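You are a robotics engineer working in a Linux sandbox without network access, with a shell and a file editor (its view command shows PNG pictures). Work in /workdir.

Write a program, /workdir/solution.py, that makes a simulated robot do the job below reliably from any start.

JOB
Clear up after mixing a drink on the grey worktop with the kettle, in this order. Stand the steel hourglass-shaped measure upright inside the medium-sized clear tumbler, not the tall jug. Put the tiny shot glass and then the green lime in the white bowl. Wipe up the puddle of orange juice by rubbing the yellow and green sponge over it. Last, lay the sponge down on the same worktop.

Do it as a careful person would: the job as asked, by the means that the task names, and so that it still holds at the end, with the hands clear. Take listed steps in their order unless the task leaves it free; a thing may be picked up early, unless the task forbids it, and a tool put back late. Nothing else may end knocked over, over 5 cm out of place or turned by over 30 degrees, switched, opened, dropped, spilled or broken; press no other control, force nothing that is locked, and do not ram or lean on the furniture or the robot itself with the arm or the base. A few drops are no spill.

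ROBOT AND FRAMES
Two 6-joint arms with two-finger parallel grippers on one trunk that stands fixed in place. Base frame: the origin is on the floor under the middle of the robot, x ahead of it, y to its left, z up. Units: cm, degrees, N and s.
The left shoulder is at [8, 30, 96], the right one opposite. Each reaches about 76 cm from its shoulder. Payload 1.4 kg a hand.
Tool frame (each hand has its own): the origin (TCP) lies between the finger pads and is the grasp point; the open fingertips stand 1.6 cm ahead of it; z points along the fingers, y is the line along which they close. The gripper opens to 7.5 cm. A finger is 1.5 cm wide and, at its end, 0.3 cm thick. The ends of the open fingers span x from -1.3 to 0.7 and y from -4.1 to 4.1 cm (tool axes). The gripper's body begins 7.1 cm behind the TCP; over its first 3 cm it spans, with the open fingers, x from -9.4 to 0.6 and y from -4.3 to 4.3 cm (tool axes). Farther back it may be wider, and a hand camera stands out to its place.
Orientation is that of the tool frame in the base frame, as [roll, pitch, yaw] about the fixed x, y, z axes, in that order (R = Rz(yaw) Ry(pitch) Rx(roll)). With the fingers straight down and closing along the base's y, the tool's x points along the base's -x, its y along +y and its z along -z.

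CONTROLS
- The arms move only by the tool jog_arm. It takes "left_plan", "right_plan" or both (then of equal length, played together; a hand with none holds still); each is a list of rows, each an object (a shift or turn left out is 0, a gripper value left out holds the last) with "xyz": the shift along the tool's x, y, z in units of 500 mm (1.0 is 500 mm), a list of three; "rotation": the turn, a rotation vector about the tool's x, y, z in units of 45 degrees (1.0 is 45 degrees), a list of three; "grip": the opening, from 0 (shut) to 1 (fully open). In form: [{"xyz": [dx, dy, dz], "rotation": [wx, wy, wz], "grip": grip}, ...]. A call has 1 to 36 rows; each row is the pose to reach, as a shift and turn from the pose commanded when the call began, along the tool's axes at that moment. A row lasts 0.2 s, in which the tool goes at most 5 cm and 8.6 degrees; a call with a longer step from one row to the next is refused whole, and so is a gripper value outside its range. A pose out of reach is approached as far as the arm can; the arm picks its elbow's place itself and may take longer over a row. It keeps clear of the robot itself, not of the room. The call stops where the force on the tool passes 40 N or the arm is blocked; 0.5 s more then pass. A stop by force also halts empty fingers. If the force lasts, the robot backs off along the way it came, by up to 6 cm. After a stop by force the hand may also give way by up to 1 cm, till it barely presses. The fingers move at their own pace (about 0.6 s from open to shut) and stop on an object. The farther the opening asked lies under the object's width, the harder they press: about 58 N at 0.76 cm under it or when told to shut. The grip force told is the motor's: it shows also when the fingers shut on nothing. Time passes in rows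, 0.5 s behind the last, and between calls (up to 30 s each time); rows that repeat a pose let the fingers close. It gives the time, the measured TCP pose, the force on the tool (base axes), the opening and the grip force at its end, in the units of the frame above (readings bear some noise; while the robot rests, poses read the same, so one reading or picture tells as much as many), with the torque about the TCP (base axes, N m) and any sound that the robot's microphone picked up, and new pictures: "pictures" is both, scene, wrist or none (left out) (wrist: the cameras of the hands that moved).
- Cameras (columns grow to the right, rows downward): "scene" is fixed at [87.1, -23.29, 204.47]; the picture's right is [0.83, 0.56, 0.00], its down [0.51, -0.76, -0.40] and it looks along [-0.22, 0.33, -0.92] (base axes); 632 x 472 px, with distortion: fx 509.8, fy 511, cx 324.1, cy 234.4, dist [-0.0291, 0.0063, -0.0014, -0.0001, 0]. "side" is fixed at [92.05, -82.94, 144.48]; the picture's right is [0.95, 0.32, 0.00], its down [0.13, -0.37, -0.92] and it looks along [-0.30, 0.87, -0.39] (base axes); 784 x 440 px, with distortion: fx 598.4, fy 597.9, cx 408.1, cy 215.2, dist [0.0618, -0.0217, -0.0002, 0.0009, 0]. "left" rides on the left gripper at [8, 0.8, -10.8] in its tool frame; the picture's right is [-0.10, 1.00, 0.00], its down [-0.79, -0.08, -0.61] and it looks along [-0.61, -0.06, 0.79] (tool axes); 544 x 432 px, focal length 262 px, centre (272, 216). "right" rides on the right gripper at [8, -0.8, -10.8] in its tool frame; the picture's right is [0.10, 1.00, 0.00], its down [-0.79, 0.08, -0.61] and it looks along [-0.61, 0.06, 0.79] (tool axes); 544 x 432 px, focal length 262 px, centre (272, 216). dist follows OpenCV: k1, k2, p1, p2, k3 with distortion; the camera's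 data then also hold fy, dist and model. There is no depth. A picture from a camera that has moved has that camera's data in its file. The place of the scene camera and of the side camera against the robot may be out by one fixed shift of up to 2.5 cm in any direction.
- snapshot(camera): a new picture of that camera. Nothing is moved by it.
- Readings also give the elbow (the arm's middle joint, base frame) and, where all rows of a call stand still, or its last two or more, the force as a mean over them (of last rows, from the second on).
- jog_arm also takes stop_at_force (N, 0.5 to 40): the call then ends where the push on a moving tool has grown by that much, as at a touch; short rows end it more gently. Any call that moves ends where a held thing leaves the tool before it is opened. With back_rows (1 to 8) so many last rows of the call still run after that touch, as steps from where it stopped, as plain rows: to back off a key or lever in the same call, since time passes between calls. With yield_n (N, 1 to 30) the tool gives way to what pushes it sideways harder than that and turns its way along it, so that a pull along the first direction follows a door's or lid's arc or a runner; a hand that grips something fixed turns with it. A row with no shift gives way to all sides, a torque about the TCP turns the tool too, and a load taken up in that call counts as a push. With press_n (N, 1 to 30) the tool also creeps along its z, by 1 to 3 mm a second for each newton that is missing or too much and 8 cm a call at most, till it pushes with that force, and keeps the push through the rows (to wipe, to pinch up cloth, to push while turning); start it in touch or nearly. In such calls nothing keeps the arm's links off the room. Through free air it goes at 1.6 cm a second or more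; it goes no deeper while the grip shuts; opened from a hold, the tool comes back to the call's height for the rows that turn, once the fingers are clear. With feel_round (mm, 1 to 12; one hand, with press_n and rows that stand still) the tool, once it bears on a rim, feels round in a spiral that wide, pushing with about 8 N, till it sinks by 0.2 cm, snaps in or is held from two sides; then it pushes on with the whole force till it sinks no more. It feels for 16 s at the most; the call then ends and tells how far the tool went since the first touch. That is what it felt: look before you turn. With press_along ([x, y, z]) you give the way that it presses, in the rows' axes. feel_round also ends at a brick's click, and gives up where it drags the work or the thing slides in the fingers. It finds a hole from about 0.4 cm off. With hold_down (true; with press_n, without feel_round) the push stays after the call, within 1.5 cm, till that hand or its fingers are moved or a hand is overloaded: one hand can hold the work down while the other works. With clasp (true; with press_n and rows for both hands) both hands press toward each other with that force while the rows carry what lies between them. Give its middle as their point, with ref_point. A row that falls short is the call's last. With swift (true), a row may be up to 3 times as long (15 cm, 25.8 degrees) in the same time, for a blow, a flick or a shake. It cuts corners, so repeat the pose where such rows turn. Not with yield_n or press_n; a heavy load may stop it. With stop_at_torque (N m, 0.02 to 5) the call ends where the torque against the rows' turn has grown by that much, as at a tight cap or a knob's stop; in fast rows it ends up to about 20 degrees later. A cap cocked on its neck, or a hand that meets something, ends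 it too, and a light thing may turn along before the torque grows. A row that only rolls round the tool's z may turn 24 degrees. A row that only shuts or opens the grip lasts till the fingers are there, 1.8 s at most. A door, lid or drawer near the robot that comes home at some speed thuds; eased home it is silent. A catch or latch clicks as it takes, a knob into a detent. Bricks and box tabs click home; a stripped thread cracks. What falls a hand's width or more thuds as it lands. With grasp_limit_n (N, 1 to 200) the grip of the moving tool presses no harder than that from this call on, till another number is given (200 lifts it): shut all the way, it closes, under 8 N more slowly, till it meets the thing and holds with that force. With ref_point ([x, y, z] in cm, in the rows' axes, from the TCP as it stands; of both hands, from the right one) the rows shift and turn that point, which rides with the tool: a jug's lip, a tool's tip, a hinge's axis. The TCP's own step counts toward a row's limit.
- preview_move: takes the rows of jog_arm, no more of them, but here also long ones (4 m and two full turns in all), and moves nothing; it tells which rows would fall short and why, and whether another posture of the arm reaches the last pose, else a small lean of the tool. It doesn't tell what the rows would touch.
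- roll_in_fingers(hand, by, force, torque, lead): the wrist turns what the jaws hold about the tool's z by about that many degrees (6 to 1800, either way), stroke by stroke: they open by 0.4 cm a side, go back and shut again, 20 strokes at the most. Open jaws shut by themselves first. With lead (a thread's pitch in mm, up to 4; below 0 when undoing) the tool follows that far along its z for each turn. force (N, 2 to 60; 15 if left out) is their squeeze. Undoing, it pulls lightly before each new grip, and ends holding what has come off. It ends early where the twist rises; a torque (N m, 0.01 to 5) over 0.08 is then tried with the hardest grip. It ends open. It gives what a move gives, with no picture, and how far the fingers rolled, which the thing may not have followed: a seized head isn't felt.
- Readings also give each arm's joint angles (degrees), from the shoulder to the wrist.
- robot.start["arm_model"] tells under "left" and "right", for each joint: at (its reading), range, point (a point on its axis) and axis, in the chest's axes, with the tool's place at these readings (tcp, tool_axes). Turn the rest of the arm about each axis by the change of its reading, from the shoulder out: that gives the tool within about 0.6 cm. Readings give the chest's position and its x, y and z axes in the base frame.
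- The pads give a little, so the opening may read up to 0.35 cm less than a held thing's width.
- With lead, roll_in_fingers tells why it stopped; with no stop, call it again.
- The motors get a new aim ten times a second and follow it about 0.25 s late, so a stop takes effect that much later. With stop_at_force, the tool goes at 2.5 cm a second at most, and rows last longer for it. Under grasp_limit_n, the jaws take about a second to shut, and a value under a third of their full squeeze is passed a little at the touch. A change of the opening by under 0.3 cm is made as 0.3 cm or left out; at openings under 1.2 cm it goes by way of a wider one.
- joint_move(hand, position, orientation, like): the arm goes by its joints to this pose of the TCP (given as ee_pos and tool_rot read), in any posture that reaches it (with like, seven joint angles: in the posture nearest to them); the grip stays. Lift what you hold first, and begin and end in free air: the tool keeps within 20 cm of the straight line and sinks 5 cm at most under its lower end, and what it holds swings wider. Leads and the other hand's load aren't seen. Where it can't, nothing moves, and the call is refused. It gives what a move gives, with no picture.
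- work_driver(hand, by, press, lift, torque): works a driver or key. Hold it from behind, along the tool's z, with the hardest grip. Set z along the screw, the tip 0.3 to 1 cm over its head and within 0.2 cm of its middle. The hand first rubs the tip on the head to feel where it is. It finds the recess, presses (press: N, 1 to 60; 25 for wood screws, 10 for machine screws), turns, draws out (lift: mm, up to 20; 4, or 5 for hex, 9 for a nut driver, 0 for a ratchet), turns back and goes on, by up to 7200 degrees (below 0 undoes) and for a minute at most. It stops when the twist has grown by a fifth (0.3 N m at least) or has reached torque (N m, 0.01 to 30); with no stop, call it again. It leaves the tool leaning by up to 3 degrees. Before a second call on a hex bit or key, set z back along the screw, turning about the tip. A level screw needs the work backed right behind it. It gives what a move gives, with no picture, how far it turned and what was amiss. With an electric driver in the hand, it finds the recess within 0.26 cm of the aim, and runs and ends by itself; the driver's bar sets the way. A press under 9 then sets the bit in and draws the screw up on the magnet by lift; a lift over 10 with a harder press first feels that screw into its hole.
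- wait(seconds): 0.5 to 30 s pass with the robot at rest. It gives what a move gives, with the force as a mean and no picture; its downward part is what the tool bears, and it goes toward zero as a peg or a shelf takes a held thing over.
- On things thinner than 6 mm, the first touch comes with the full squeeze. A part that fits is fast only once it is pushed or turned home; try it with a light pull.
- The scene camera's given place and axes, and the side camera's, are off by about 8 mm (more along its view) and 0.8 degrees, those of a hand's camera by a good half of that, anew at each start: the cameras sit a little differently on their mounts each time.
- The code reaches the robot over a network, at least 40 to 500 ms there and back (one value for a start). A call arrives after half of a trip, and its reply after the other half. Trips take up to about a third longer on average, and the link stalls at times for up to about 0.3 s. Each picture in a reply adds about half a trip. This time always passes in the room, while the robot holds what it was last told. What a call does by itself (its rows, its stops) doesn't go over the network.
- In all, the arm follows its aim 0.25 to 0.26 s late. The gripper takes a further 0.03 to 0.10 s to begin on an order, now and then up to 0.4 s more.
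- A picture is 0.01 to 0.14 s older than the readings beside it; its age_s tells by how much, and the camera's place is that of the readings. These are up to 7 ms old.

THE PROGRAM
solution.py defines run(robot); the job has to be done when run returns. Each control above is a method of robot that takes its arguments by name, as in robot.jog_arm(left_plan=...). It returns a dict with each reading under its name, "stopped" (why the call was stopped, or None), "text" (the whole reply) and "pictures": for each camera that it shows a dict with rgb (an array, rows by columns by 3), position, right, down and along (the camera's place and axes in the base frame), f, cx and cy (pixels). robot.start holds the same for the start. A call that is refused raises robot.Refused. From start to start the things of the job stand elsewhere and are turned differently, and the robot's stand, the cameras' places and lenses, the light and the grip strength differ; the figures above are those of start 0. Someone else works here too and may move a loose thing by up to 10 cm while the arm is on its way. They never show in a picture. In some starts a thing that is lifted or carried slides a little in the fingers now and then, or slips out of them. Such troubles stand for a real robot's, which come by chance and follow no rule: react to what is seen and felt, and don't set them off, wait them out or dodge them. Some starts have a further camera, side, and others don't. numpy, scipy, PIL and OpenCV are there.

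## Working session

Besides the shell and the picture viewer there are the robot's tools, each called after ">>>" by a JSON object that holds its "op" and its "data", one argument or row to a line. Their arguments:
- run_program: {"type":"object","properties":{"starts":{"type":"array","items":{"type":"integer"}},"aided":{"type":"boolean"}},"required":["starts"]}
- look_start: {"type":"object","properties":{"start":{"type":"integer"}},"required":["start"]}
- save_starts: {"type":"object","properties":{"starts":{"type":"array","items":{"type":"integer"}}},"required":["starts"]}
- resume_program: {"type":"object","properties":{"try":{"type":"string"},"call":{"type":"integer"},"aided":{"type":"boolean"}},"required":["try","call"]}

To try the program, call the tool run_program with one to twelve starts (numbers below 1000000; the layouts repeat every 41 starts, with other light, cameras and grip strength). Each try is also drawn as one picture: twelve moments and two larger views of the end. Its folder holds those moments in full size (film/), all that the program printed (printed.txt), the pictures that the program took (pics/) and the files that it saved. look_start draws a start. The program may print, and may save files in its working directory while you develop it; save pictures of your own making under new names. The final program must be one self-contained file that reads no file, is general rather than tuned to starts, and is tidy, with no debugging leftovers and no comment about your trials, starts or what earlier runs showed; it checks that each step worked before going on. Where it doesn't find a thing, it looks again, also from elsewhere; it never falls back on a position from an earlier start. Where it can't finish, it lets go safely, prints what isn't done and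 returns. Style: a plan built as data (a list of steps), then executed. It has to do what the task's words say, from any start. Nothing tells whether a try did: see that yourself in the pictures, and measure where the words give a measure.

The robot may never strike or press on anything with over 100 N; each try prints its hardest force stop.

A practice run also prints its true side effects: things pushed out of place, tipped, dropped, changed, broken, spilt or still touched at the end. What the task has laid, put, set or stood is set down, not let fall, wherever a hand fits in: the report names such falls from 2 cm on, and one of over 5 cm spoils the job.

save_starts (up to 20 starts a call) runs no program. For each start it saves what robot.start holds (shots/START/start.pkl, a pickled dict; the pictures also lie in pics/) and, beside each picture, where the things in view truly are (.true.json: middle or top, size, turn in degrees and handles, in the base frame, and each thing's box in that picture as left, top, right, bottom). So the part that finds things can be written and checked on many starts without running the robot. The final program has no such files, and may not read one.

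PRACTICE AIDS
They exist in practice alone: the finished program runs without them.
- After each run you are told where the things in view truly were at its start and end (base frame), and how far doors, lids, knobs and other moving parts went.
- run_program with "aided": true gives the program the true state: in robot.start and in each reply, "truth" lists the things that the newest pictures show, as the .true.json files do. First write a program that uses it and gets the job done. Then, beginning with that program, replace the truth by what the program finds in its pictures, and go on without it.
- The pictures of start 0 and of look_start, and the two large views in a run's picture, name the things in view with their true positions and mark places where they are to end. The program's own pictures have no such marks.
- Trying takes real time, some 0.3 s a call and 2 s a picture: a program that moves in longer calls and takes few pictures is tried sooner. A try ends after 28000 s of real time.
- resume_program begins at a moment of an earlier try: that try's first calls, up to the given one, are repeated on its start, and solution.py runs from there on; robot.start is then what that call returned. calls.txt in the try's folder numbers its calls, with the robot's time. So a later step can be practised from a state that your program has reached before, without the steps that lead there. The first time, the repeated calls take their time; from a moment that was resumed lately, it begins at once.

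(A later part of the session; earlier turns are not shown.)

```bash
cd /workdir; ls; ls src dev runs; wc -l src/*; cat src/a_base.py
```

```text
dev
pics
runs
shots
solution.py
src
start0
v
dev:
an1.py
an2.pkl
an2.py
an3.py
an4.py
an5.py
an6.py
an7.py
an8.py
cam.py
exp1.py
exp2.py
fit0.py
kin.py
lib.py
mont.py
mot0.py
t2.py
t_scene.py
truth.py

runs:
003_start2
004_start25
004_start3
004_start7

src:
a_base.py
b_pictures.py
c_overhead.py
d_world.py
e_eyes.py
  156 src/a_base.py
  222 src/b_pictures.py
  134 src/c_overhead.py
  248 src/d_world.py
   34 src/e_eyes.py
  794 total
"""Clear up after mixing a drink.

The overhead camera finds the things. One filter fuses their outlines in the overhead and hand
pictures, and so learns the places of the things, the errors of the camera mounts and the errors of
the joint readings together. Every grasp and every set-down is chosen among many hand attitudes by
reach and clearance, aimed with a close look, and checked afterwards. Units: cm, degrees, N.
"""
import copy
from dataclasses import dataclass

import cv2
import numpy as np
from scipy.spatial.transform import Rotation

# ------------------------------------------------------------------------------------------ shapes

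TOP = 91.0                                   # height of the worktop
WORKTOP = (59.6, 74.9)                       # its depth, and its width from the wall to the sink
PROFILES = {                                 # round things: (height, radius) from foot to rim
    "measure": [(0, 1.85), (3.7, 0.8), (8.8, 2.1)],
    "tumbler": [(0, 3.55), (8.8, 3.95)],
    "shot glass": [(0, 1.75), (6.0, 2.35)],
    "bowl": [(0, 3.4), (0.7, 3.5), (2, 5.3), (3, 6.15), (4, 6.8), (5, 7.15), (6.8, 7.45)],
    "mug": [(0, 3.9), (9.5, 3.95)],
    "kettle": [(0, 8.95), (2.3, 8.95), (2.4, 7.9), (21.3, 5.9)],
}
HOLLOWS = {                                  # inner walls, from the floor to the rim
    "tumbler": [(1.5, 3.35), (8.8, 3.7)],
    "bowl": [(1.1, 3.1), (2, 4.6), (3, 5.6), (4, 6.35), (5, 6.8), (6.8, 7.1)],
}
LIME = np.array([2.85, 2.37, 2.37])          # half axes
SPONGE = np.array([4.5, 3.0, 1.6])           # half sizes
GAP = 7.5                                    # the gripper's full opening
FINGER_EDGE = np.array([                     # a finger's outline in the hand camera; y from its pad
    [0.95, 1.84, -4.79], [0.69, 0.70, -1.30], [0.59, 0.27, 1.55], [0.51, 0, 1.50],
    [-0.55, 0.03, 1.51], [-1.62, 0.01, 0.27], [-2.96, 0.09, -1.24]])
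HANDS = ("left", "right")
UP = np.array([0.0, 0.0, 1.0])


class Trouble(Exception):
    """Something is not as the step expected; the step may be tried anew."""


def unit(v):
    v = np.asarray(v, float)
    return v / (np.linalg.norm(v, axis=-1, keepdims=True) + 1e-12)


def turn(vector):
    """Rotation matrix of a rotation vector."""
    return Rotation.from_rotvec(vector, degrees=True).as_matrix()


def turn_of(matrix):
    """Rotation vector of a rotation matrix."""
    return Rotation.from_matrix(matrix).as_rotvec(degrees=True)


def attitude(heading, lean, roll=0.0):
    """Tool axes with the fingers leaning from straight down toward a heading."""
    angles = np.stack(np.broadcast_arrays(heading, 180.0 - np.asarray(lean), roll), -1)
    return Rotation.from_euler("ZYZ", angles, degrees=True).as_matrix()


def compass(angle):
    a = np.radians(angle)
    return np.stack([np.cos(a), np.sin(a), np.zeros_like(a)], -1)


def bearing(v):
    return np.degrees(np.arctan2(v[..., 1], v[..., 0]))


def round_angles(count):
    return np.linspace(0, 360, count, endpoint=False)


def grid(*axes):
    return np.stack(np.meshgrid(*axes, indexing="ij"), -1).reshape(-1, len(axes))


def tool_pose(reply, hand):
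    axes = Rotation.from_euler("xyz", reply[hand + "_tool_rot"], degrees=True).as_matrix()
    return np.array(reply[hand + "_ee_pos"], float), axes


# -------------------------------------------------------------------------------------- kinematics

class Kinematics:
    """One arm: a turret, three parallel hinges, a sideways wrist hinge and a roll."""

    def __init__(self, start, hand):
        model, used = start["arm_model"][hand], [0, 1, 3, 4, 5, 6]
        chest = np.array(start["chest position"])
        self.points = points = np.array(model["point"])[used] + chest
        self.axes = axes = unit(np.array(model["axis"])[used])
        self.at = np.array(model["at"])[used]
        self.range = np.array(model["range"])[used]
        self.tcp = np.array(model["tcp"]) + chest
        self.tool = Rotation.from_matrix(np.array(model["tool_axes"]).T).as_matrix()
        self.side = -np.sign(axes[0, 2])
        self.foot = points[0] * [1, 1, 0] + points[1, 2] * UP
        self.offset = np.linalg.norm(points[1] - self.foot)
        wrist = points[5] + axes[5] * ((points[4] - points[5]) @ axes[5])
        links = np.diff([points[1], points[2], points[3], wrist], axis=0)
        self.upper, self.fore, self.palm = np.linalg.norm(links, axis=1)
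        self.wrist = self.tool.T @ (wrist - self.tcp)
        self.bend = self.at[2] - np.degrees(np.arccos(unit(links[0]) @ unit(links[1])))

    def forward(self, joints):
        axes, shift = np.eye(3), np.zeros(3)
        for rotation, point in zip(turn(self.axes * (joints - self.at)[:, None]), self.points):
            shift = shift + axes @ (point - rotation @ point)
            axes = axes @ rotation
        return axes @ self.tcp + shift, axes @ self.tool

    def inverse(self, place, axes):
        """Joint angles, and the reach (cm) that is left over. Takes arrays of poses too."""
        wrist = place + axes @ self.wrist - self.foot
        swing = bearing(wrist)
        out, across, fingers = compass(swing), compass(swing + 90), axes[..., :, 2]
        pitch = np.arctan2((fingers * out).sum(-1), fingers[..., 2]) % (2 * np.pi)
        r = (wrist * out).sum(-1) - self.offset - self.palm * np.sin(pitch)
        h = wrist[..., 2] - self.palm * np.cos(pitch)
        span = np.hypot(r, h)
        cosine = (span ** 2 - self.upper ** 2 - self.fore ** 2) / (2 * self.upper * self.fore)
        elbow = np.arccos(np.clip(cosine, -1, 1))
        shoulder = np.arctan2(r, h) - np.arctan2(self.fore * np.sin(elbow),
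                                                 self.upper + self.fore * np.cos(elbow))
        elbow = elbow + np.radians(self.bend)
        sideways = np.pi / 2 + self.side * np.arcsin(np.clip((fingers * across).sum(-1), -1, 1))
        level = out * np.cos(pitch)[..., None] - UP * np.sin(pitch)[..., None]
        roll = -self.side * np.arctan2((np.cross(level, axes[..., :, 0]) * fingers).sum(-1),
                                       (level * axes[..., :, 0]).sum(-1))
        joints = np.stack([np.radians(-self.side * swing), shoulder, elbow,
                           pitch - shoulder - elbow, sideways, roll], -1)
        return np.degrees(joints), self.upper + self.fore - span

    def spare(self, place, axes):
        """Room left to the limits of reach and of the joints (3 degrees count as 1 cm)."""
        joints, reach = self.inverse(place, axes)
        limits = np.minimum(joints - self.range[:, 0], self.range[:, 1] - joints).min(-1)
        return np.minimum(reach, limits / 3)

    def skeleton(self, joints):
        """Shoulder, elbow, end of the forearm and wrist."""
        out = compass(-self.side * joints[..., 0])
        pitches = np.radians(np.cumsum(joints[..., 1:4], -1) - [0, self.bend, 0])
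        points = [self.foot + self.offset * out]
        for k, length in enumerate((self.upper, self.fore, self.palm)):
            pitch = pitches[..., k, None]
            points.append(points[-1] + length * (out * np.sin(pitch) + UP * np.cos(pitch)))
        return np.stack(points, -2)
```

```bash
cd /workdir; cat src/b_pictures.py src/c_overhead.py
```

```text
# ---------------------------------------------------------------------------------------- pictures

class Lens:
    """A camera's place, axes and optics."""

    def __init__(self, picture):
        self.place = np.array(picture["position"], float)
        axes = np.array([picture["right"], picture["down"], picture["along"]], float).T
        self.axes = Rotation.from_matrix(axes).as_matrix()
        self.focal = np.array([picture["f"], picture.get("fy", picture["f"])])
        self.centre = np.array([picture["cx"], picture["cy"]]) - 0.5
        self.dist = np.array(picture.get("dist", np.zeros(5)), float)

    def at(self, place, axes):
        lens = copy.copy(self)
        lens.place, lens.axes = place, axes
        return lens

    def depth(self, points):
        return (points - self.place) @ self.axes[:, 2]

    def project(self, points):
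        local = (points - self.place) @ self.axes
        flat = np.clip(local[..., :2] / np.maximum(local[..., 2:], 0.1), -3, 3)
        if self.dist.any():
            k1, k2, p1, p2, k3 = self.dist
            x, y = flat[..., 0], flat[..., 1]
            r2 = x * x + y * y
            gain = 1 + r2 * (k1 + r2 * (k2 + r2 * k3))
            flat = np.stack([x * gain + 2 * p1 * x * y + p2 * (r2 + 2 * x * x),
                             y * gain + p1 * (r2 + 2 * y * y) + 2 * p2 * x * y], -1)
        return flat * self.focal + self.centre


def sample(image, pixels):
    """Interpolated image values at an array of pixels."""
    flat = np.asarray(pixels, np.float32).reshape(-1, 2)
    rows = np.pad(flat, ((0, -len(flat) % 512), (0, 0))).reshape(-1, 512, 2)
    values = cv2.remap(image, rows, None, cv2.INTER_LINEAR, borderMode=cv2.BORDER_REPLICATE)
    return values.reshape((-1,) + image.shape[2:])[:len(flat)].reshape(pixels.shape[:-1] + image.shape[2:])


def blur(image, sigma):
    return cv2.GaussianBlur(image, (0, 0), sigma)


class View:
    """One picture with the readings beside it, and its brightness and colour maps."""

    def __init__(self, reply, camera):
        picture = reply["pictures"][camera]
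        self.camera, self.reply, self.lens = camera, reply, Lens(picture)
        self.log = np.log(np.asarray(picture["rgb"], np.float32) + 6)
        self.size = np.array(self.log.shape[1::-1])
        self.maps, self.slopes = {}, {}

    def balance(self, pixels):
        """Express brightness and colours against the grey found at these pixels."""
        pixels = pixels[self.shows(pixels)]
        red, green, blue = np.moveaxis(self.log, -1, 0)
        raw = np.stack([self.log.mean(-1), red - green, blue - green], -1)
        grey = np.median(sample(raw, pixels) if len(pixels) > 30 else raw[::8, ::8].reshape(-1, 3), 0)
        light, red, blue = np.moveaxis(raw - grey, -1, 0)
        lit = np.clip(light + 2.0, 0, 0.6) / 0.6
        self.maps = {
            "light": np.ascontiguousarray(light),
            "lime": lit * np.clip(-blue / 1.1 - 3 * np.maximum(red, 0) - 2 * np.maximum(0.5 * blue - red, 0), 0, 1),
            "green": lit * np.clip((0.16 * blue - red) / 0.5, 0, 1),
            "orange": lit * np.clip((red + 0.3 * blue) / 0.14, 0, 1) * np.clip(-blue / 0.1, 0, 1),
            "cream": lit * np.clip(-blue / 0.14, 0, 1) * np.clip((blue + 0.55) / 0.2, 0, 1),
        }
        self.slopes = {}

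    def shows(self, pixels, margin=3):
        return ((pixels > margin) & (pixels < self.size - 1 - margin)).all(-1)

    def slope(self, name):
        """Gradient of a map; for 'glass', the structure tensor of the brightness."""
        if name not in self.slopes:
            image = blur(self.maps["light"], 0.6) if name == "glass" else blur(self.maps[name], 0.9)
            gx, gy = cv2.Sobel(image, -1, 1, 0) / 8, cv2.Sobel(image, -1, 0, 1) / 8
            self.slopes[name] = (blur(np.dstack([gx * gx - gy * gy, 2 * gx * gy, gx * gx + gy * gy]), 1.0)
                                 if name == "glass" else np.dstack([gx, gy]))
        return self.slopes[name]

    def edge(self, kind, pixels, normals):
        """Strength (1 is a fair edge) of an edge of this kind, across these outward normals."""
        nx, ny = normals[..., 0], normals[..., 1]
        if kind == "glass":
            tensor = sample(self.slope("glass"), pixels)
            across = tensor[..., 0] * (nx * nx - ny * ny) + tensor[..., 1] * 2 * nx * ny
            return (np.sqrt(np.maximum(tensor[..., 2] + across, 0) / 2)
                    - np.sqrt(np.maximum(tensor[..., 2] - across, 0) / 2)) / 0.012
        name, scale = {"bright": ("light", -0.03), "dark": ("light", 0.04)}.get(kind, (kind, -0.08))
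        slope = sample(self.slope(name), pixels)
        return (slope[..., 0] * nx + slope[..., 1] * ny) / scale


# ------------------------------------------------------------------------------------------ things

@dataclass
class Thing:
    """A thing with its foot's middle at `foot`, and its own axes."""
    name: str
    foot: np.ndarray
    axes: np.ndarray
    border: np.ndarray = None                # a puddle's shape

    def world(self, points):
        return self.foot + np.asarray(points, float) @ self.axes.T

    def own(self, points):
        return (points - self.foot) @ self.axes

    @property
    def yaw(self):
        return bearing(self.axes[:, 0])

    @property
    def height(self):
        if self.name in PROFILES:
            return PROFILES[self.name][-1][0]
        return {"lime": 2 * LIME[2], "sponge": 2 * SPONGE[2]}.get(self.name, 0.0)

    def hulls(self):
        """Convex point sets that make up the thing's body."""
        spokes = compass(round_angles(16))
        if self.name == "lime":
            return [self.world(np.vstack([(spokes * np.cos(a) + UP * np.sin(a)) * LIME + UP * LIME[2]
                                          for a in np.radians([-75, -35, 0, 35, 75])]))]
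        if self.name == "sponge":
            return [self.world(grid([-1, 1], [-1, 1], [0, 2]) * SPONGE)]
        rings = [self.world(spokes * r + UP * z) for z, r in PROFILES.get(self.name, [])]
        hulls = [np.vstack(pair) for pair in zip(rings, rings[1:])]
        if self.name == "kettle":
            hulls.append(self.world(grid([6, 13.2], [-1.3, 1.3], [5, 20])))
        if self.name == "mug":
            hulls.append(self.world(grid([3.5, 7.7], [-0.8, 0.8], [2, 8.5])))
        return hulls

    def outline(self, eye):
        """Edges seen from `eye`, as (kind, points, tangents, outward directions)."""
        eye = self.own(eye)
        if self.name == "worktop":
            along = np.linspace(0, 1, 24)[:, None]
            depth, width = WORKTOP
            edges = [("bright", [depth, -22, 0] - along * [0, width - 22, 0], [0, 1, 0], [1, 0, 0])]
            if eye[2] > 60:
                edges.append(("bright", along * [0.6 * depth, 0, 0], [1, 0, 0], [0, 1, 0]))
        elif self.name == "puddle":
            tangents = unit(np.roll(self.border, -1, 0) - np.roll(self.border, 1, 0))
            edges = [("orange", self.border, tangents, np.cross(tangents, UP))]
        elif self.name == "sponge":
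            edges = [("green", *sponge_border())]
        elif self.name == "lime":
            edges = [("lime", *lime_border(eye))]
        else:
            edges = round_edges(self.name, eye)
        return [(kind, self.world(points), np.broadcast_to(tangents, points.shape) @ self.axes.T,
                 np.broadcast_to(out, points.shape) @ self.axes.T)
                for kind, points, tangents, out in edges if len(points)]


def sponge_border():
    points, out = [], []
    for normal, count in (([1, 0, 0], 7), ([-1, 0, 0], 7), ([0, 1, 0], 10), ([0, -1, 0], 10)):
        along = np.cross(UP, normal) * (SPONGE - 0.8)
        points.append(normal * SPONGE + UP * 2 * SPONGE[2] + np.linspace(-1, 1, count)[:, None] * along)
        out.append(np.tile(normal, (count, 1)))
    return np.vstack(points), np.cross(UP, np.vstack(out)), np.vstack(out)


def lime_border(eye):
    sight = (eye - UP * LIME[2]) / LIME
    near = 1 / np.linalg.norm(sight)
    u = unit(np.cross(sight, [1, 0.3, 0]) + np.cross(sight, UP) * 3)
    out = compass(round_angles(32)) @ np.array([u, np.cross(unit(sight), u), 0 * u])
    points = unit(sight) * near + out * np.sqrt(max(1 - near ** 2, 0))
    return points * LIME + UP * LIME[2], np.cross(unit(sight), out) * LIME, out * LIME


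def round_edges(name, eye):
    profile = np.array(PROFILES[name])
    height, radius = profile[-1]
    steep = eye[2] - height > 1.5 * np.hypot(*eye[:2])
    spokes = compass(round_angles(48 if radius > 3 else 32))
    kind = {"measure": "dark", "bowl": "bright", "shot glass": "dark" if steep else "glass"}.get(name, "glass")
    radius -= 0.1 * (name == "tumbler")
    edges = [(kind, spokes * radius + UP * height, np.cross(UP, spokes), spokes)]
    if not steep and name != "bowl":
        z = np.linspace(0.6, height - 0.4, 12)
        r = np.interp(z, *profile.T)
        flare = (np.interp(z + 0.05, *profile.T) - r) / 0.05
        cosine = (r + flare * (eye[2] - z)) / np.hypot(*eye[:2])
        z, r, flare, cosine = (v[abs(cosine) < 0.95, None] for v in (z, r, flare, cosine))
        for side in (-1, 1):
            out = compass(bearing(eye) + side * np.degrees(np.arccos(cosine[:, 0])))
            edges.append(("glass", out * r + UP * z, out * flare + UP, out))
    return edges


def finger_outline(gap):
    """The fingers' edges in the tool frame, in the form of Thing.outline."""
    edges = []
    for side in (-1, 1):
        corners = (FINGER_EDGE + [0, gap / 2, 0]) * [1, side, 1]
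        points = np.vstack([a + (b - a) * (np.arange(n)[:, None] + 0.5) / n
                            for a, b, n in zip(corners, corners[1:], (6, 6, 2, 5, 4, 5))])
        tangents = np.repeat(unit(np.diff(corners, axis=0)), (6, 6, 2, 5, 4, 5), axis=0)
        edges.append(("dark", points, tangents, points - [-0.3, side * (gap / 2 + 0.15), -3.0]))
    return edges


def hand_hulls(gap):
    """Convex point sets that make up the hand, in the tool frame."""
    hulls = [grid([-9.4, 0.9], [-5, 5], [-10, -6])]
    for side in (-1, 1):
        for part in (FINGER_EDGE[1:], np.vstack([FINGER_EDGE[[0, 1, 6]], [[1, 2.6, -7], [-8.7, 0, -6]]])):
            hulls.append((part + [0, gap / 2, 0]) * [1, side, 1])
    return hulls


# ------------------------------------------------------------------------- finding things from above

class Overhead:
    """A picture redrawn as a plan of the worktop, and the finders that work on such plans."""

    STEP = 0.25
    MARGIN = 3.0

    def __init__(self, view, lens, worktop):
        self.view, self.lens, self.worktop = view, lens, worktop
        self.xs = np.arange(-self.MARGIN, WORKTOP[0], self.STEP)
        self.ys = np.arange(-WORKTOP[1] - self.MARGIN, 0, self.STEP)
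        self.cells = worktop.world(grid(self.xs, self.ys, [0])).reshape(len(self.xs), len(self.ys), 3)

    def plan(self, name, height):
        return sample(self.view.maps[name], self.lens.project(self.cells + UP * height))

    def circles(self, name, height, radii, count=24):
        """For each direction in turn, plans of the values that lie at these radii from each cell."""
        fine = self.STEP / 2
        pad = int(max(radii) / fine) + 2
        xs, ys = (v[0] + fine * np.arange(-pad, 2 * len(v) + pad) for v in (self.xs, self.ys))
        pixels = self.lens.project(self.worktop.world(grid(xs[::4], ys[::4], [height])))
        pixels = pixels.reshape(len(xs[::4]), len(ys[::4]), 2).astype(np.float32)
        pixels = cv2.warpAffine(pixels, np.eye(2, 3) * 4, (len(ys), len(xs)), borderMode=cv2.BORDER_REPLICATE)
        plan = cv2.remap(self.view.maps[name], pixels, None, cv2.INTER_CUBIC, borderMode=cv2.BORDER_REPLICATE)
        for spoke in compass(round_angles(count)):
            shifts = pad + np.round(np.outer(radii, spoke[:2]) / fine).astype(int)
            yield [plan[i:i + 2 * len(self.xs):2, j:j + 2 * len(self.ys):2] for i, j in shifts]

    def ring_scores(self, name, base=0.0):
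        """How well each cell does as the middle of a round thing whose foot stands `base` high."""
        height = base + PROFILES[name][-1][0]

        def mean(values):
            total = count = 0
            for count, value in enumerate(values, 1):
                total = total + np.clip(value, -1, 1)
            return total / count

        if name == "tumbler":
            return mean((np.minimum(a, c) - b) / 0.06 for a, b, c in self.circles("light", height, (3.3, 3.85, 4.4)))
        if name == "shot glass":
            return mean((np.minimum(a, d) - np.minimum(b, c)) / 0.15
                        for a, b, c, d in self.circles("light", height, (1.2, 1.95, 2.15, 2.85)))
        if name == "measure":
            step = mean((b - a) / 0.4 for a, b in self.circles("light", height, (1.65, 2.6)))
            dark = mean((-0.45 - np.minimum(a, b)) / 0.4 for a, b in self.circles("light", height, (0.9, 1.5)))
            return 0.65 * step + 0.35 * dark
        if name == "bowl":
            return mean(np.minimum(b - c, a + 0.15) / 0.15 for a, b, c in self.circles("light", height, (5, 7.1, 7.9)))
        if name == "mug":
            cream = mean(2 * a - 1 for a, in self.circles("cream", height, (3.4,)))
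            return (cream + mean((b - a) / 0.15 for a, b in self.circles("light", height, (2.9, 3.7)))) / 2
        ring = mean(np.clip(np.minimum(b - a - 0.2, -0.9 - a) / 0.3, 0, 1)
                    for a, b in self.circles("light", 2.3, (8.4, 9.4), 48))
        return ring + mean((-0.4 - a) / 0.3 for a, in self.circles("light", height, (4.5,))) / 2 - 0.5

    def best_ring(self, name, free, base=0.0):
        """The likeliest foot of a round thing among the `free` cells, and its score."""
        own = self.worktop.own(self.cells)
        free = free & (own[..., 0] > 0) & (own[..., 1] > -WORKTOP[1] - 1) & (own[..., 1] < -2)
        scores = np.where(free, blur(self.ring_scores(name, base), 0.6), -1)
        best = np.unravel_index(scores.argmax(), scores.shape)
        return self.cells[best] + UP * base, float(scores[best])

    def handle_yaw(self, name, foot):
        """The direction in which the mug's or the kettle's handle stands out."""
        yaws = round_angles(72)
        radius, heights = (6.6, (3.5, 5, 6.5, 8)) if name == "mug" else (11.7, (6, 9, 12, 15, 18))
        pixels = self.lens.project(foot + compass(yaws)[:, None] * radius + np.outer(heights, UP))
        if name == "mug":
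            values = sample(self.view.maps["cream"], pixels)
        else:
            values = np.clip(-sample(self.view.maps["light"], pixels), 0, 0.8)
        beside = np.maximum(np.roll(values, 3, 0), np.roll(values, -3, 0))
        return yaws[(values - 0.7 * beside).mean(1).argmax()]

    def blobs(self, colour, height, level=0.5):
        """Patches of a colour, largest first, as (area, cells, border)."""
        mask = (blur(self.plan(colour, height), 0.7) > level).astype(np.uint8)
        found = []
        for contour in cv2.findContours(mask, cv2.RETR_EXTERNAL, cv2.CHAIN_APPROX_NONE)[0]:
            filled = cv2.drawContours(np.zeros_like(mask), [contour], 0, 1, -1) > 0
            found.append((filled.sum() * self.STEP ** 2, self.cells[filled],
                          self.cells[contour[:, 0, 1], contour[:, 0, 0]]))
        return sorted(found, key=lambda blob: -blob[0])

    def find_blob(self, name, base=0.0):
        """The foot and the long direction of the lime or the sponge, or None."""
        colour, height, low, high = {"lime": ("lime", LIME[2], 12, 32), "sponge": ("green", 2 * SPONGE[2], 30, 70)}[name]
        for area, cells, _ in self.blobs(colour, base + height):
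            if low < area < high:
                long = np.linalg.eigh(np.cov(cells[:, :2].T))[1][:, 1]
                return cells.mean(0) + UP * base, bearing(long)
        return None

    def find_puddle(self):
        """The middle of the puddle and its border (anticlockwise, about the middle), or None."""
        for area, cells, border in self.blobs("orange", 0.0)[:1]:
            if area > 5:
                middle = cells.mean(0)
                border = sum(np.roll(border - middle, k, 0) for k in (-1, 0, 1)) / 3
                if np.cross(border, np.roll(border, -1, 0))[:, 2].sum() < 0:
                    border = border[::-1]
                out = np.cross(unit(np.roll(border, -2, 0) - np.roll(border, 2, 0)), UP)
                return middle, (border + out * self.STEP / 2)[::2]
        return None


def find_worktop(view, lens):
    """The worktop's front corner at the wall and its turn, from its front, back and side edges."""
    depth, width = WORKTOP

    def strength(points, out):
        pixels = lens.project(points)
        edge = view.edge("bright", pixels, unit(lens.project(points + out) - pixels))
        return (edge / (1 + abs(edge)) * view.shows(pixels)).mean(-1)

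    best = (-np.inf,)
    fronts, sides = np.arange(22, 65, 0.25), np.arange(20, 85, 0.25)
    for yaw in np.arange(-8, 8.1, 0.5):
        axes = turn(UP * yaw)
        lines = grid(fronts, np.linspace(-15, 30, 30), [TOP]).reshape(len(fronts), -1, 3) @ axes.T
        x = strength(lines, -axes[:, 0]) + strength(lines + depth * axes[:, 0], axes[:, 0])
        front = fronts[x.argmax()]
        lines = grid(sides, front + np.linspace(2, 0.6 * depth, 24), [TOP])[:, [1, 0, 2]]
        y = strength(lines.reshape(len(sides), -1, 3) @ axes.T, axes[:, 1])
        y += 0.3 * (sides - sides[0]) / np.ptp(sides)
        if x.max() + y.max() > best[0]:
            best = (x.max() + y.max(), axes @ [front, sides[y.argmax()], TOP], yaw)
    return best[1:]
```

```bash
cd /workdir; cat src/d_world.py src/e_eyes.py; cat dev/lib.py dev/t_scene.py dev/mot0.py dev/mont.py
```

```text
# -------------------------------------------------------------------------------- what the robot knows

class Cover:
    """Which body is nearest to the camera at each pixel."""

    def __init__(self, view, lens, bodies):
        self.view, self.lens = view, lens
        self.names = list(bodies)
        self.owner = np.full(view.size[::-1], -1, np.int16)
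        self.depth = np.full(view.size[::-1], np.inf, np.float32)
        hulls = [(np.linalg.norm(hull.mean(0) - lens.place), k, hull)
                 for k, name in enumerate(self.names) for hull in bodies[name] if lens.depth(hull).max() > 1]
        for depth, k, hull in sorted(hulls, key=lambda entry: -entry[0]):
            polygon = cv2.convexHull(np.round(lens.project(hull)).astype(np.int32))
            for image, value in ((self.owner, k), (self.depth, float(depth))):
                cv2.fillConvexPoly(image, polygon, value)
                cv2.polylines(image, [polygon], True, value, 5)

    def sees(self, points, name=None, bulk=0.0):
        """Which points lie in the picture with no other body in front of them."""
        pixels = self.lens.project(points)
        x, y = np.moveaxis(np.clip(np.round(pixels), 0, self.view.size - 1).astype(int), -1, 0)
        clear = self.depth[y, x] > np.linalg.norm(points - self.lens.place, axis=-1) + bulk
        if name in self.names:
            clear |= self.owner[y, x] == self.names.index(name)
        return clear & self.view.shows(pixels) & (self.lens.depth(points) > 3)


class World:
    """A Kalman filter over the things' places and the errors of the cameras and joint readings."""

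    SPREADS = {                              # what is expected of each error before anything is seen
        "scene": [0.6] * 3 + [1.6] * 3,      # turn and shift of the overhead camera
        "joints": [0.9, 0.9, 0.9, 2.2, 2.2, 2.2],
        "mount": [0.3] * 3 + [0.45] * 3,     # turn and shift of a hand camera
        "play": [0.35] * 3 + [0.15] * 3,     # turn and shift of a hand, new with each picture
        "thing": [1.5, 1.5, 10.0],           # x, y and yaw of a thing that has just been found
    }
    SEEN = {"puddle": 0.4, "lime": 0.45, "sponge": 0.45, "bowl": 0.35, "worktop": 0.35, "fingers": 0.3,
            "measure": 0.3, "tumbler": 0.25, "shot glass": 0.25}
    CLEAR = ("tumbler", "shot glass")

    def __init__(self, start):
        self.kinematics = {hand: Kinematics(start, hand) for hand in HANDS}
        self.state, self.spread, self.slots = np.zeros(0), np.zeros((0, 0)), {}
        self.things = {}
        self.held = dict.fromkeys(HANDS)     # what a hand carries, in its tool frame
        self.renew("scene", self.SPREADS["scene"])
        for hand in HANDS:
            for part in ("joints", "mount", "play"):
                self.renew((hand, part), self.SPREADS[part])

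    def renew(self, key, spreads):
        """Forget what is known of these entries of the state, or add them."""
        if key not in self.slots:
            self.slots[key] = len(self.state) + np.arange(len(spreads))
            self.state = np.pad(self.state, (0, len(spreads)))
            self.spread = np.pad(self.spread, (0, len(spreads)))
        slot = self.slots[key]
        self.state[slot] = self.spread[slot] = self.spread[:, slot] = 0
        self.spread[slot, slot] = np.square(spreads)

    def put(self, thing, spreads=None):
        self.things[thing.name] = thing
        self.renew(thing.name, spreads or self.SPREADS["thing"])

    def thing(self, name, state=None):
        x, y, yaw = (self.state if state is None else state)[self.slots[name]]
        thing = self.things[name]
        return Thing(name, thing.foot + [x, y, 0], turn(UP * yaw) @ thing.axes, thing.border)

    def true_pose(self, hand, place, axes, state=None):
        """Where the tool truly is when it reads so."""
        state = self.state if state is None else state
        arm, play = self.kinematics[hand], state[self.slots[hand, "play"]]
        joints = arm.inverse(place, axes)[0]
        (p0, a0), (p1, a1) = arm.forward(joints), arm.forward(joints + state[self.slots[hand, "joints"]])
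        return place + p1 - p0 + play[3:], turn(play[:3]) @ a1 @ a0.T @ axes

    def read_pose(self, hand, place, axes):
        """How the tool reads when it truly is there."""
        arm, play = self.kinematics[hand], self.state[self.slots[hand, "play"]]
        joints = arm.inverse(place - play[3:], turn(-play[:3]) @ axes)[0]
        return arm.forward(joints - self.state[self.slots[hand, "joints"]])

    def tool_lens(self, view, state):
        """A hand camera in its tool's frame."""
        place, axes = tool_pose(view.reply, view.camera)
        mount = state[self.slots[view.camera, "mount"]]
        return view.lens.at(axes.T @ (view.lens.place - place) + mount[3:],
                            turn(mount[:3]) @ axes.T @ view.lens.axes)

    def lens(self, view, state=None):
        state = self.state if state is None else state
        if view.camera == "scene":
            error = state[self.slots["scene"]]
            return view.lens.at(view.lens.place + error[3:], turn(error[:3]) @ view.lens.axes)
        place, axes = self.true_pose(view.camera, *tool_pose(view.reply, view.camera), state)
        lens = self.tool_lens(view, state)
        return lens.at(place + axes @ lens.place, axes @ lens.axes)

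    def cover(self, view, without=()):
        bodies = {name: self.thing(name).hulls() for name in self.things if name not in self.CLEAR + without}
        for hand in HANDS:
            read = tool_pose(view.reply, hand)
            place, axes = self.true_pose(hand, *read)
            bodies[hand] = [place + hull @ axes.T for hull in hand_hulls(view.reply[hand + "_finger_gap"])]
            if self.held[hand]:
                bodies[hand + " load"] = [place + hull @ axes.T for hull in self.held[hand].hulls()]
            if view.camera != hand:
                arm = self.kinematics[hand]
                joints = np.vstack([arm.skeleton(arm.inverse(*read)[0]), place + axes @ [-4.4, 0, -9]])
                ball = unit(grid([-1, 0, 1], [-1, 0, 1], [-1, 0, 1])) * 5
                bodies[hand] += [np.vstack([a + ball, b + ball]) for a, b in zip(joints, joints[1:])]
                bodies[hand].append(place + (ball * 0.8 + [-9.5, 0, -17]) @ axes.T)
        return Cover(view, self.lens(view), bodies)

    def balance(self, view):
        cells = self.thing("worktop").world(grid(np.arange(1, 50, 1.5), np.arange(-70, -5, 1.5), [0]))
        view.balance(self.lens(view).project(cells[self.cover(view).sees(cells)]))

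    def track(self, view, name, loose=0.0, cover=None):
        """Search a picture for a thing's outline near where it is expected, and learn from it.

        `loose` widens the search as if the thing might have been moved that far.
        Returns how well the outline was seen (None if it is out of sight).
        """
        if name == "fingers":
            keys = [(view.camera, "mount")]
        else:
            keys = ["scene"] if view.camera == "scene" else [(view.camera, p) for p in ("joints", "mount", "play")]
            keys.append(name)
        slots = np.concatenate([self.slots[key] for key in keys])

        def model(state, eye=None):
            if name == "fingers":
                return self.tool_lens(view, state), finger_outline(view.reply[view.camera + "_finger_gap"])
            return self.lens(view, state), self.thing(name, state).outline(eye)

        lens = self.tool_lens(view, self.state) if name == "fingers" else self.lens(view)
        edges = model(self.state, lens.place)[1]
        points = np.vstack([edge[1] for edge in edges])
        shown = view.shows(lens.project(points)) if name == "fingers" else (cover or self.cover(view)).sees(points, name)
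        if shown.sum() < max(12, 0.35 * len(shown)):
            return None
        kinds, normals = (v[shown] for v in outline_normals(lens, edges))
        own = points[shown] if name == "fingers" else self.thing(name).own(points[shown])

        def pixels(change):
            state = self.state.copy()
            state[slots] += change
            if name == "fingers":
                return self.tool_lens(view, state).project(own)
            return self.lens(view, state).project(self.thing(name, state).world(own))

        spread = self.spread.copy()
        if loose:
            slot = self.slots[name]
            spread[slot, slot] += np.square([loose, loose, 8 * loose])
        fit = OutlineFit(view, pixels, kinds, normals, spread[np.ix_(slots, slots)])
        if fit.score > self.SEEN[name]:
            gain = spread[:, slots] @ fit.rows.T @ np.linalg.inv(fit.total)
            self.state = self.state + gain @ fit.surprise
            self.spread = spread - gain @ fit.total @ gain.T
        self.fit = fit
        return fit.score


def outline_normals(lens, edges):
    """Each outline point's kind of edge and its outward normal in the picture."""
    points, tangents, out = (np.vstack([edge[k] for edge in edges]) for k in (1, 2, 3))
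    pixels = lens.project(points)
    normals = unit(lens.project(points + 0.02 * unit(tangents)) - pixels)[:, ::-1] * [1, -1]
    normals *= np.sign(((lens.project(points + 0.02 * unit(out)) - pixels) * normals).sum(-1, keepdims=True))
    return np.concatenate([[edge[0]] * len(edge[1]) for edge in edges]), normals


class OutlineFit:
    """Fits an outline to a picture. `pixels` gives its points for a change of some parameters."""

    def __init__(self, view, pixels, kinds, normals, spread):
        self.view, self.pixels, self.kinds, self.normals, self.spread = view, pixels, kinds, normals, spread
        self.change = np.zeros(len(spread))
        self.search()
        for reach in (3.0, 2.0):
            self.refine(reach)
        self.score = float(self.grade(self.pixels(self.change)))

    def strength(self, pixels):
        """Edge strengths at pixels of shape (..., points, 2)."""
        result = np.zeros(pixels.shape[:-1], np.float32)
        for kind in set(self.kinds):
            these = self.kinds == kind
            result[..., these] = self.view.edge(kind, pixels[..., these, :], self.normals[these])
        return result * self.view.shows(pixels, 1)

    def grade(self, pixels):
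        strength = self.strength(pixels)
        return (strength / (1 + abs(strength))).mean(-1)

    def linearise(self):
        now = self.pixels(self.change)
        steps = 0.01 * np.eye(len(self.change))
        return now, np.stack([(self.pixels(self.change + step) - now) / 0.01 for step in steps], -1)

    def search(self):
        """Try the outline on a grid along the three ways in which it is least certain."""
        now, slopes = self.linearise()
        values, vectors = np.linalg.eigh(self.spread)
        root = vectors * np.sqrt(np.maximum(values, 0))
        _, sizes, ways = np.linalg.svd(np.einsum("ni,nij->nj", self.normals, slopes) @ root, full_matrices=False)
        sizes, ways = sizes[:3] * np.sqrt(2 / len(now)), ways[:3]
        centre, half = np.zeros(3), np.full(3, 3.5)
        while True:
            step = max(1.2, (np.prod(np.maximum(2 * half * sizes, 1.2)) / 9000) ** (1 / 3))
            counts = np.floor(half * sizes / step).astype(int)
            tries = centre + grid(*[np.arange(-n, n + 1) * step / max(size, 1e-6) for n, size in zip(counts, sizes)])
            changes = tries @ ways @ root.T
            shifts = (changes @ slopes.reshape(-1, len(root)).T).astype(np.float32)
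            grades = self.grade(now.astype(np.float32) + shifts.reshape(len(tries), -1, 2))
            best = (grades - 0.006 * np.square(tries).sum(1)).argmax()
            centre, half = tries[best], 2 * step / np.maximum(sizes, 1e-6)
            if step <= 1.2:
                self.change = changes[best]
                return

    def refine(self, reach):
        """Match each point to the nearest edge along its normal, and solve for the parameters."""
        now, slopes = self.linearise()
        offsets = np.arange(-reach, reach + 0.01, 0.25)
        strength = self.strength(now + offsets[:, None, None] * self.normals)
        peaks = np.zeros_like(strength)
        peaks[1:-1] = np.where((strength[1:-1] >= strength[:-2]) & (strength[1:-1] > strength[2:]), strength[1:-1], 0)
        peaks = peaks / (1 + abs(peaks)) * np.exp(-0.5 * (offsets[:, None] / reach) ** 2)
        found, quality = offsets[peaks.argmax(0)], peaks.max(0)
        self.rows = np.einsum("ni,nij->nj", self.normals, slopes)
        self.surprise = found + self.rows @ self.change
        shared = np.column_stack([self.normals, np.ones(len(now))]) * 0.45
        expected = self.rows @ self.spread @ self.rows.T + shared @ shared.T
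        misfit = found
        for _ in range(3):
            noise = np.where(quality > 0.2, 0.35 * (1 + misfit ** 2) / np.maximum(quality, 0.2), 1e4)
            self.total = expected + np.diag(noise)
            weights = np.linalg.solve(self.total, self.surprise)
            misfit = noise * weights
        self.change = self.spread @ self.rows.T @ weights


def survey(world, view):
    """Find everything in an overhead picture. Returns the scores of the things that were found."""
    if "worktop" not in world.things:
        view.balance(view.lens.project(grid(np.arange(50, 80), np.arange(-25, 25), [TOP])))
        corner, yaw = find_worktop(view, view.lens)
        world.put(Thing("worktop", corner, turn(UP * yaw)), [3.0, 3.0, 1.0])
    world.balance(view)
    plan = Overhead(view, world.lens(view), world.thing("worktop"))
    found = {}

    def note(name, foot, yaw=0.0, border=None):
        world.put(Thing(name, foot, turn(UP * yaw), border), [3.0, 3.0, 10.0])

    for name in ("lime", "sponge"):
        blob = plan.find_blob(name)
        if blob:
            note(name, *blob)
            found[name] = 1.0
    puddle = plan.find_puddle()
    if puddle:
        note("puddle", puddle[0], border=puddle[1])
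        found["puddle"] = 1.0
    for name in ("bowl", "kettle", "mug", "tumbler", "shot glass", "measure"):
        free = world.cover(view).sees(plan.cells + UP * PROFILES[name][-1][0], bulk=50)
        for other in set(found) & set(PROFILES):
            room = PROFILES[other][0][1] + PROFILES[name][0][1] + 2.5 * (other == "kettle")
            free &= np.linalg.norm(plan.cells - world.thing(other).foot, axis=-1) > room
        foot, found[name] = plan.best_ring(name, free)
        note(name, foot, plan.handle_yaw(name, foot) if name in ("kettle", "mug") else 0.0)
    cover = world.cover(view)
    for name in world.SEEN:
        if name in world.things:
            found[name] = (found.get(name), world.track(view, name, cover=cover))
    return found
import os; os.environ['OMP_NUM_THREADS']='1'; os.environ['OPENBLAS_NUM_THREADS']='1'; os.environ.setdefault('MALLOC_TRIM_THRESHOLD_','2000000000')
import glob, sys, time
sys.path.insert(0,'/workdir/dev')
from truth import *
from mont import mont
for _f in sorted(glob.glob('/workdir/src/[a-y]_*.py')): exec(compile(open(_f).read(),_f,'exec'))
cv2.setNumThreads(1)
np.set_printoptions(precision=2,suppress=True,linewidth=200)
NAMES={'measure':'spirit measure','tumbler':'whisky tumbler','shot glass':'shot glass','bowl':'cereal bowl','lime':'lime','sponge':'sponge','mug':'mug'}
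from lib import *
E=[]
for i in starts():
    r=start(i); T=truth(i); v=View(r,'scene'); t0=time.time()
    W=World(r); S=survey(W,v)
    m=np.array(T['mug']['centre'][:2])
    tr={n:np.array(T[k]['centre'][:2]) for n,k in NAMES.items() if k in T}; tr['mug']=m+[1.79,.65]; tr['kettle']=m+[23,-2.2]; tr['worktop']=m+[-12,12.55]
    F={n:W.thing(n).foot[:2] for n in W.things}
    ns=[n for n in ('bowl','lime','shot glass','tumbler','sponge') if n in tr and n in F]
    A=np.array([complex(*F[n]) for n in ns]); B=np.array([complex(*tr[n]) for n in ns]); k=np.linalg.lstsq(np.c_[A,A*0+1],B,rcond=None)[0]
    e={n:abs(k[0]*complex(*F[n])+k[1]-complex(*tr[n])) for n in F if n in tr}
    sc=lambda s: '/'.join('--' if x is None else f'{x*100:.0f}' for x in np.atleast_1d(np.array(s,object)))
    print(f'{i:2d} {abs(k[0]):.3f}',' '.join(f"{n[:3]} {e.get(n,-1):.1f} {sc(S.get(n))}" for n in ('worktop','kettle','mug','bowl','tumbler','shot glass','measure','lime','sponge')),round(W.thing('mug').yaw),round(W.thing('kettle').yaw),f'{time.time()-t0:.1f}s')
import pickle
from scipy.spatial.transform import Slerp
LOG=[]
class Arm:
    def __init__(s, robot, hand):
        s.robot=robot; s.hand=hand; s.kin=Kin(robot.start,hand)
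        s.read(robot.start); s.cp,s.cR=s.p.copy(),s.R.copy()
    def read(s,r):
        s.p=np.array(r[s.hand+'_ee_pos']); s.R=rpy(r[s.hand+'_tool_rot']); s.last=r
    def go(s,pts,grip=None,step=3.5,turn=7,hold=1,tag='',**kw):
        poses=[]; p0,R0=s.cp,s.cR
        for p,R in pts:
            p=np.array(p,float)
            w=Rot.from_matrix(R0.T@R).as_rotvec()
            n=max(1,int(np.ceil(max(np.linalg.norm(p-p0)/step,np.degrees(np.linalg.norm(w))/turn))))
            poses+=[(p0+(p-p0)*k/n,R0@Rot.from_rotvec(w*k/n).as_matrix()) for k in range(1,n+1)]
            p0,R0=p,R
        poses+=[poses[-1]]*hold
        while poses:
            part,poses=poses[:36],poses[36:]
            rows=[dict(xyz=(s.cR.T@(p-s.cp)/50).tolist(),rotation=(Rot.from_matrix(s.cR.T@R).as_rotvec(degrees=True)/45).tolist()) for p,R in part]
            if grip is not None:
                for r in rows: r['grip']=grip
            k=dict(kw)
            if poses: k.pop('pictures',None)
            r=s.robot.jog_arm(**{s.hand+'_plan':rows},**k)
            s.read(r); s.cp,s.cR=part[-1]
            print(s.hand,tag,'cmd',s.cp.round(2),'err',(s.p-s.cp).round(2),'rot',Rot.from_matrix(s.R@s.cR.T).as_rotvec(degrees=True).round(1),'F',r[s.hand+'_force'],'gap',r[s.hand+'_finger_gap'],r['stopped'],r['time'])
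            LOG.append(dict(hand=s.hand,tag=tag,cp=s.cp,cR=s.cR,r=r))
            if r['stopped']: 
                s.cp,s.cR=s.p.copy(),s.R.copy(); break
        return r
    def heading(s,p):
        d=np.array(p[:2])-s.kin.base; return np.degrees(np.arctan2(d[1],d[0]))
    def ok(s,p,R):
        q,m=s.kin.ik(np.array(p,float),R)
        return m>0.4 and (q>s.kin.range[:,0]+2).all() and (q<s.kin.range[:,1]-2).all()
import sys, cv2, numpy as np
def mont(ims, cols, out, scale=1.0, labels=None):
    ims=[cv2.imread(i) if isinstance(i,str) else i for i in ims]
    h=max(i.shape[0] for i in ims); w=max(i.shape[1] for i in ims)
    rows=(len(ims)+cols-1)//cols
    M=np.zeros((rows*h,cols*w,3),np.uint8)
    for k,i in enumerate(ims):
        i=i.copy()
        if labels: cv2.putText(i,str(labels[k]),(4,18),0,0.6,(0,255,255),2)
        M[k//cols*h:k//cols*h+i.shape[0],k%cols*w:k%cols*w+i.shape[1]]=i
    if scale!=1: M=cv2.resize(M,None,fx=scale,fy=scale,interpolation=cv2.INTER_AREA if scale<1 else cv2.INTER_CUBIC)
    cv2.imwrite(out,M)
if __name__=='__main__':
    mont(sys.argv[4:],int(sys.argv[1]),sys.argv[3],float(sys.argv[2]),[a.split('/')[-1][:-4] for a in sys.argv[4:]])
```

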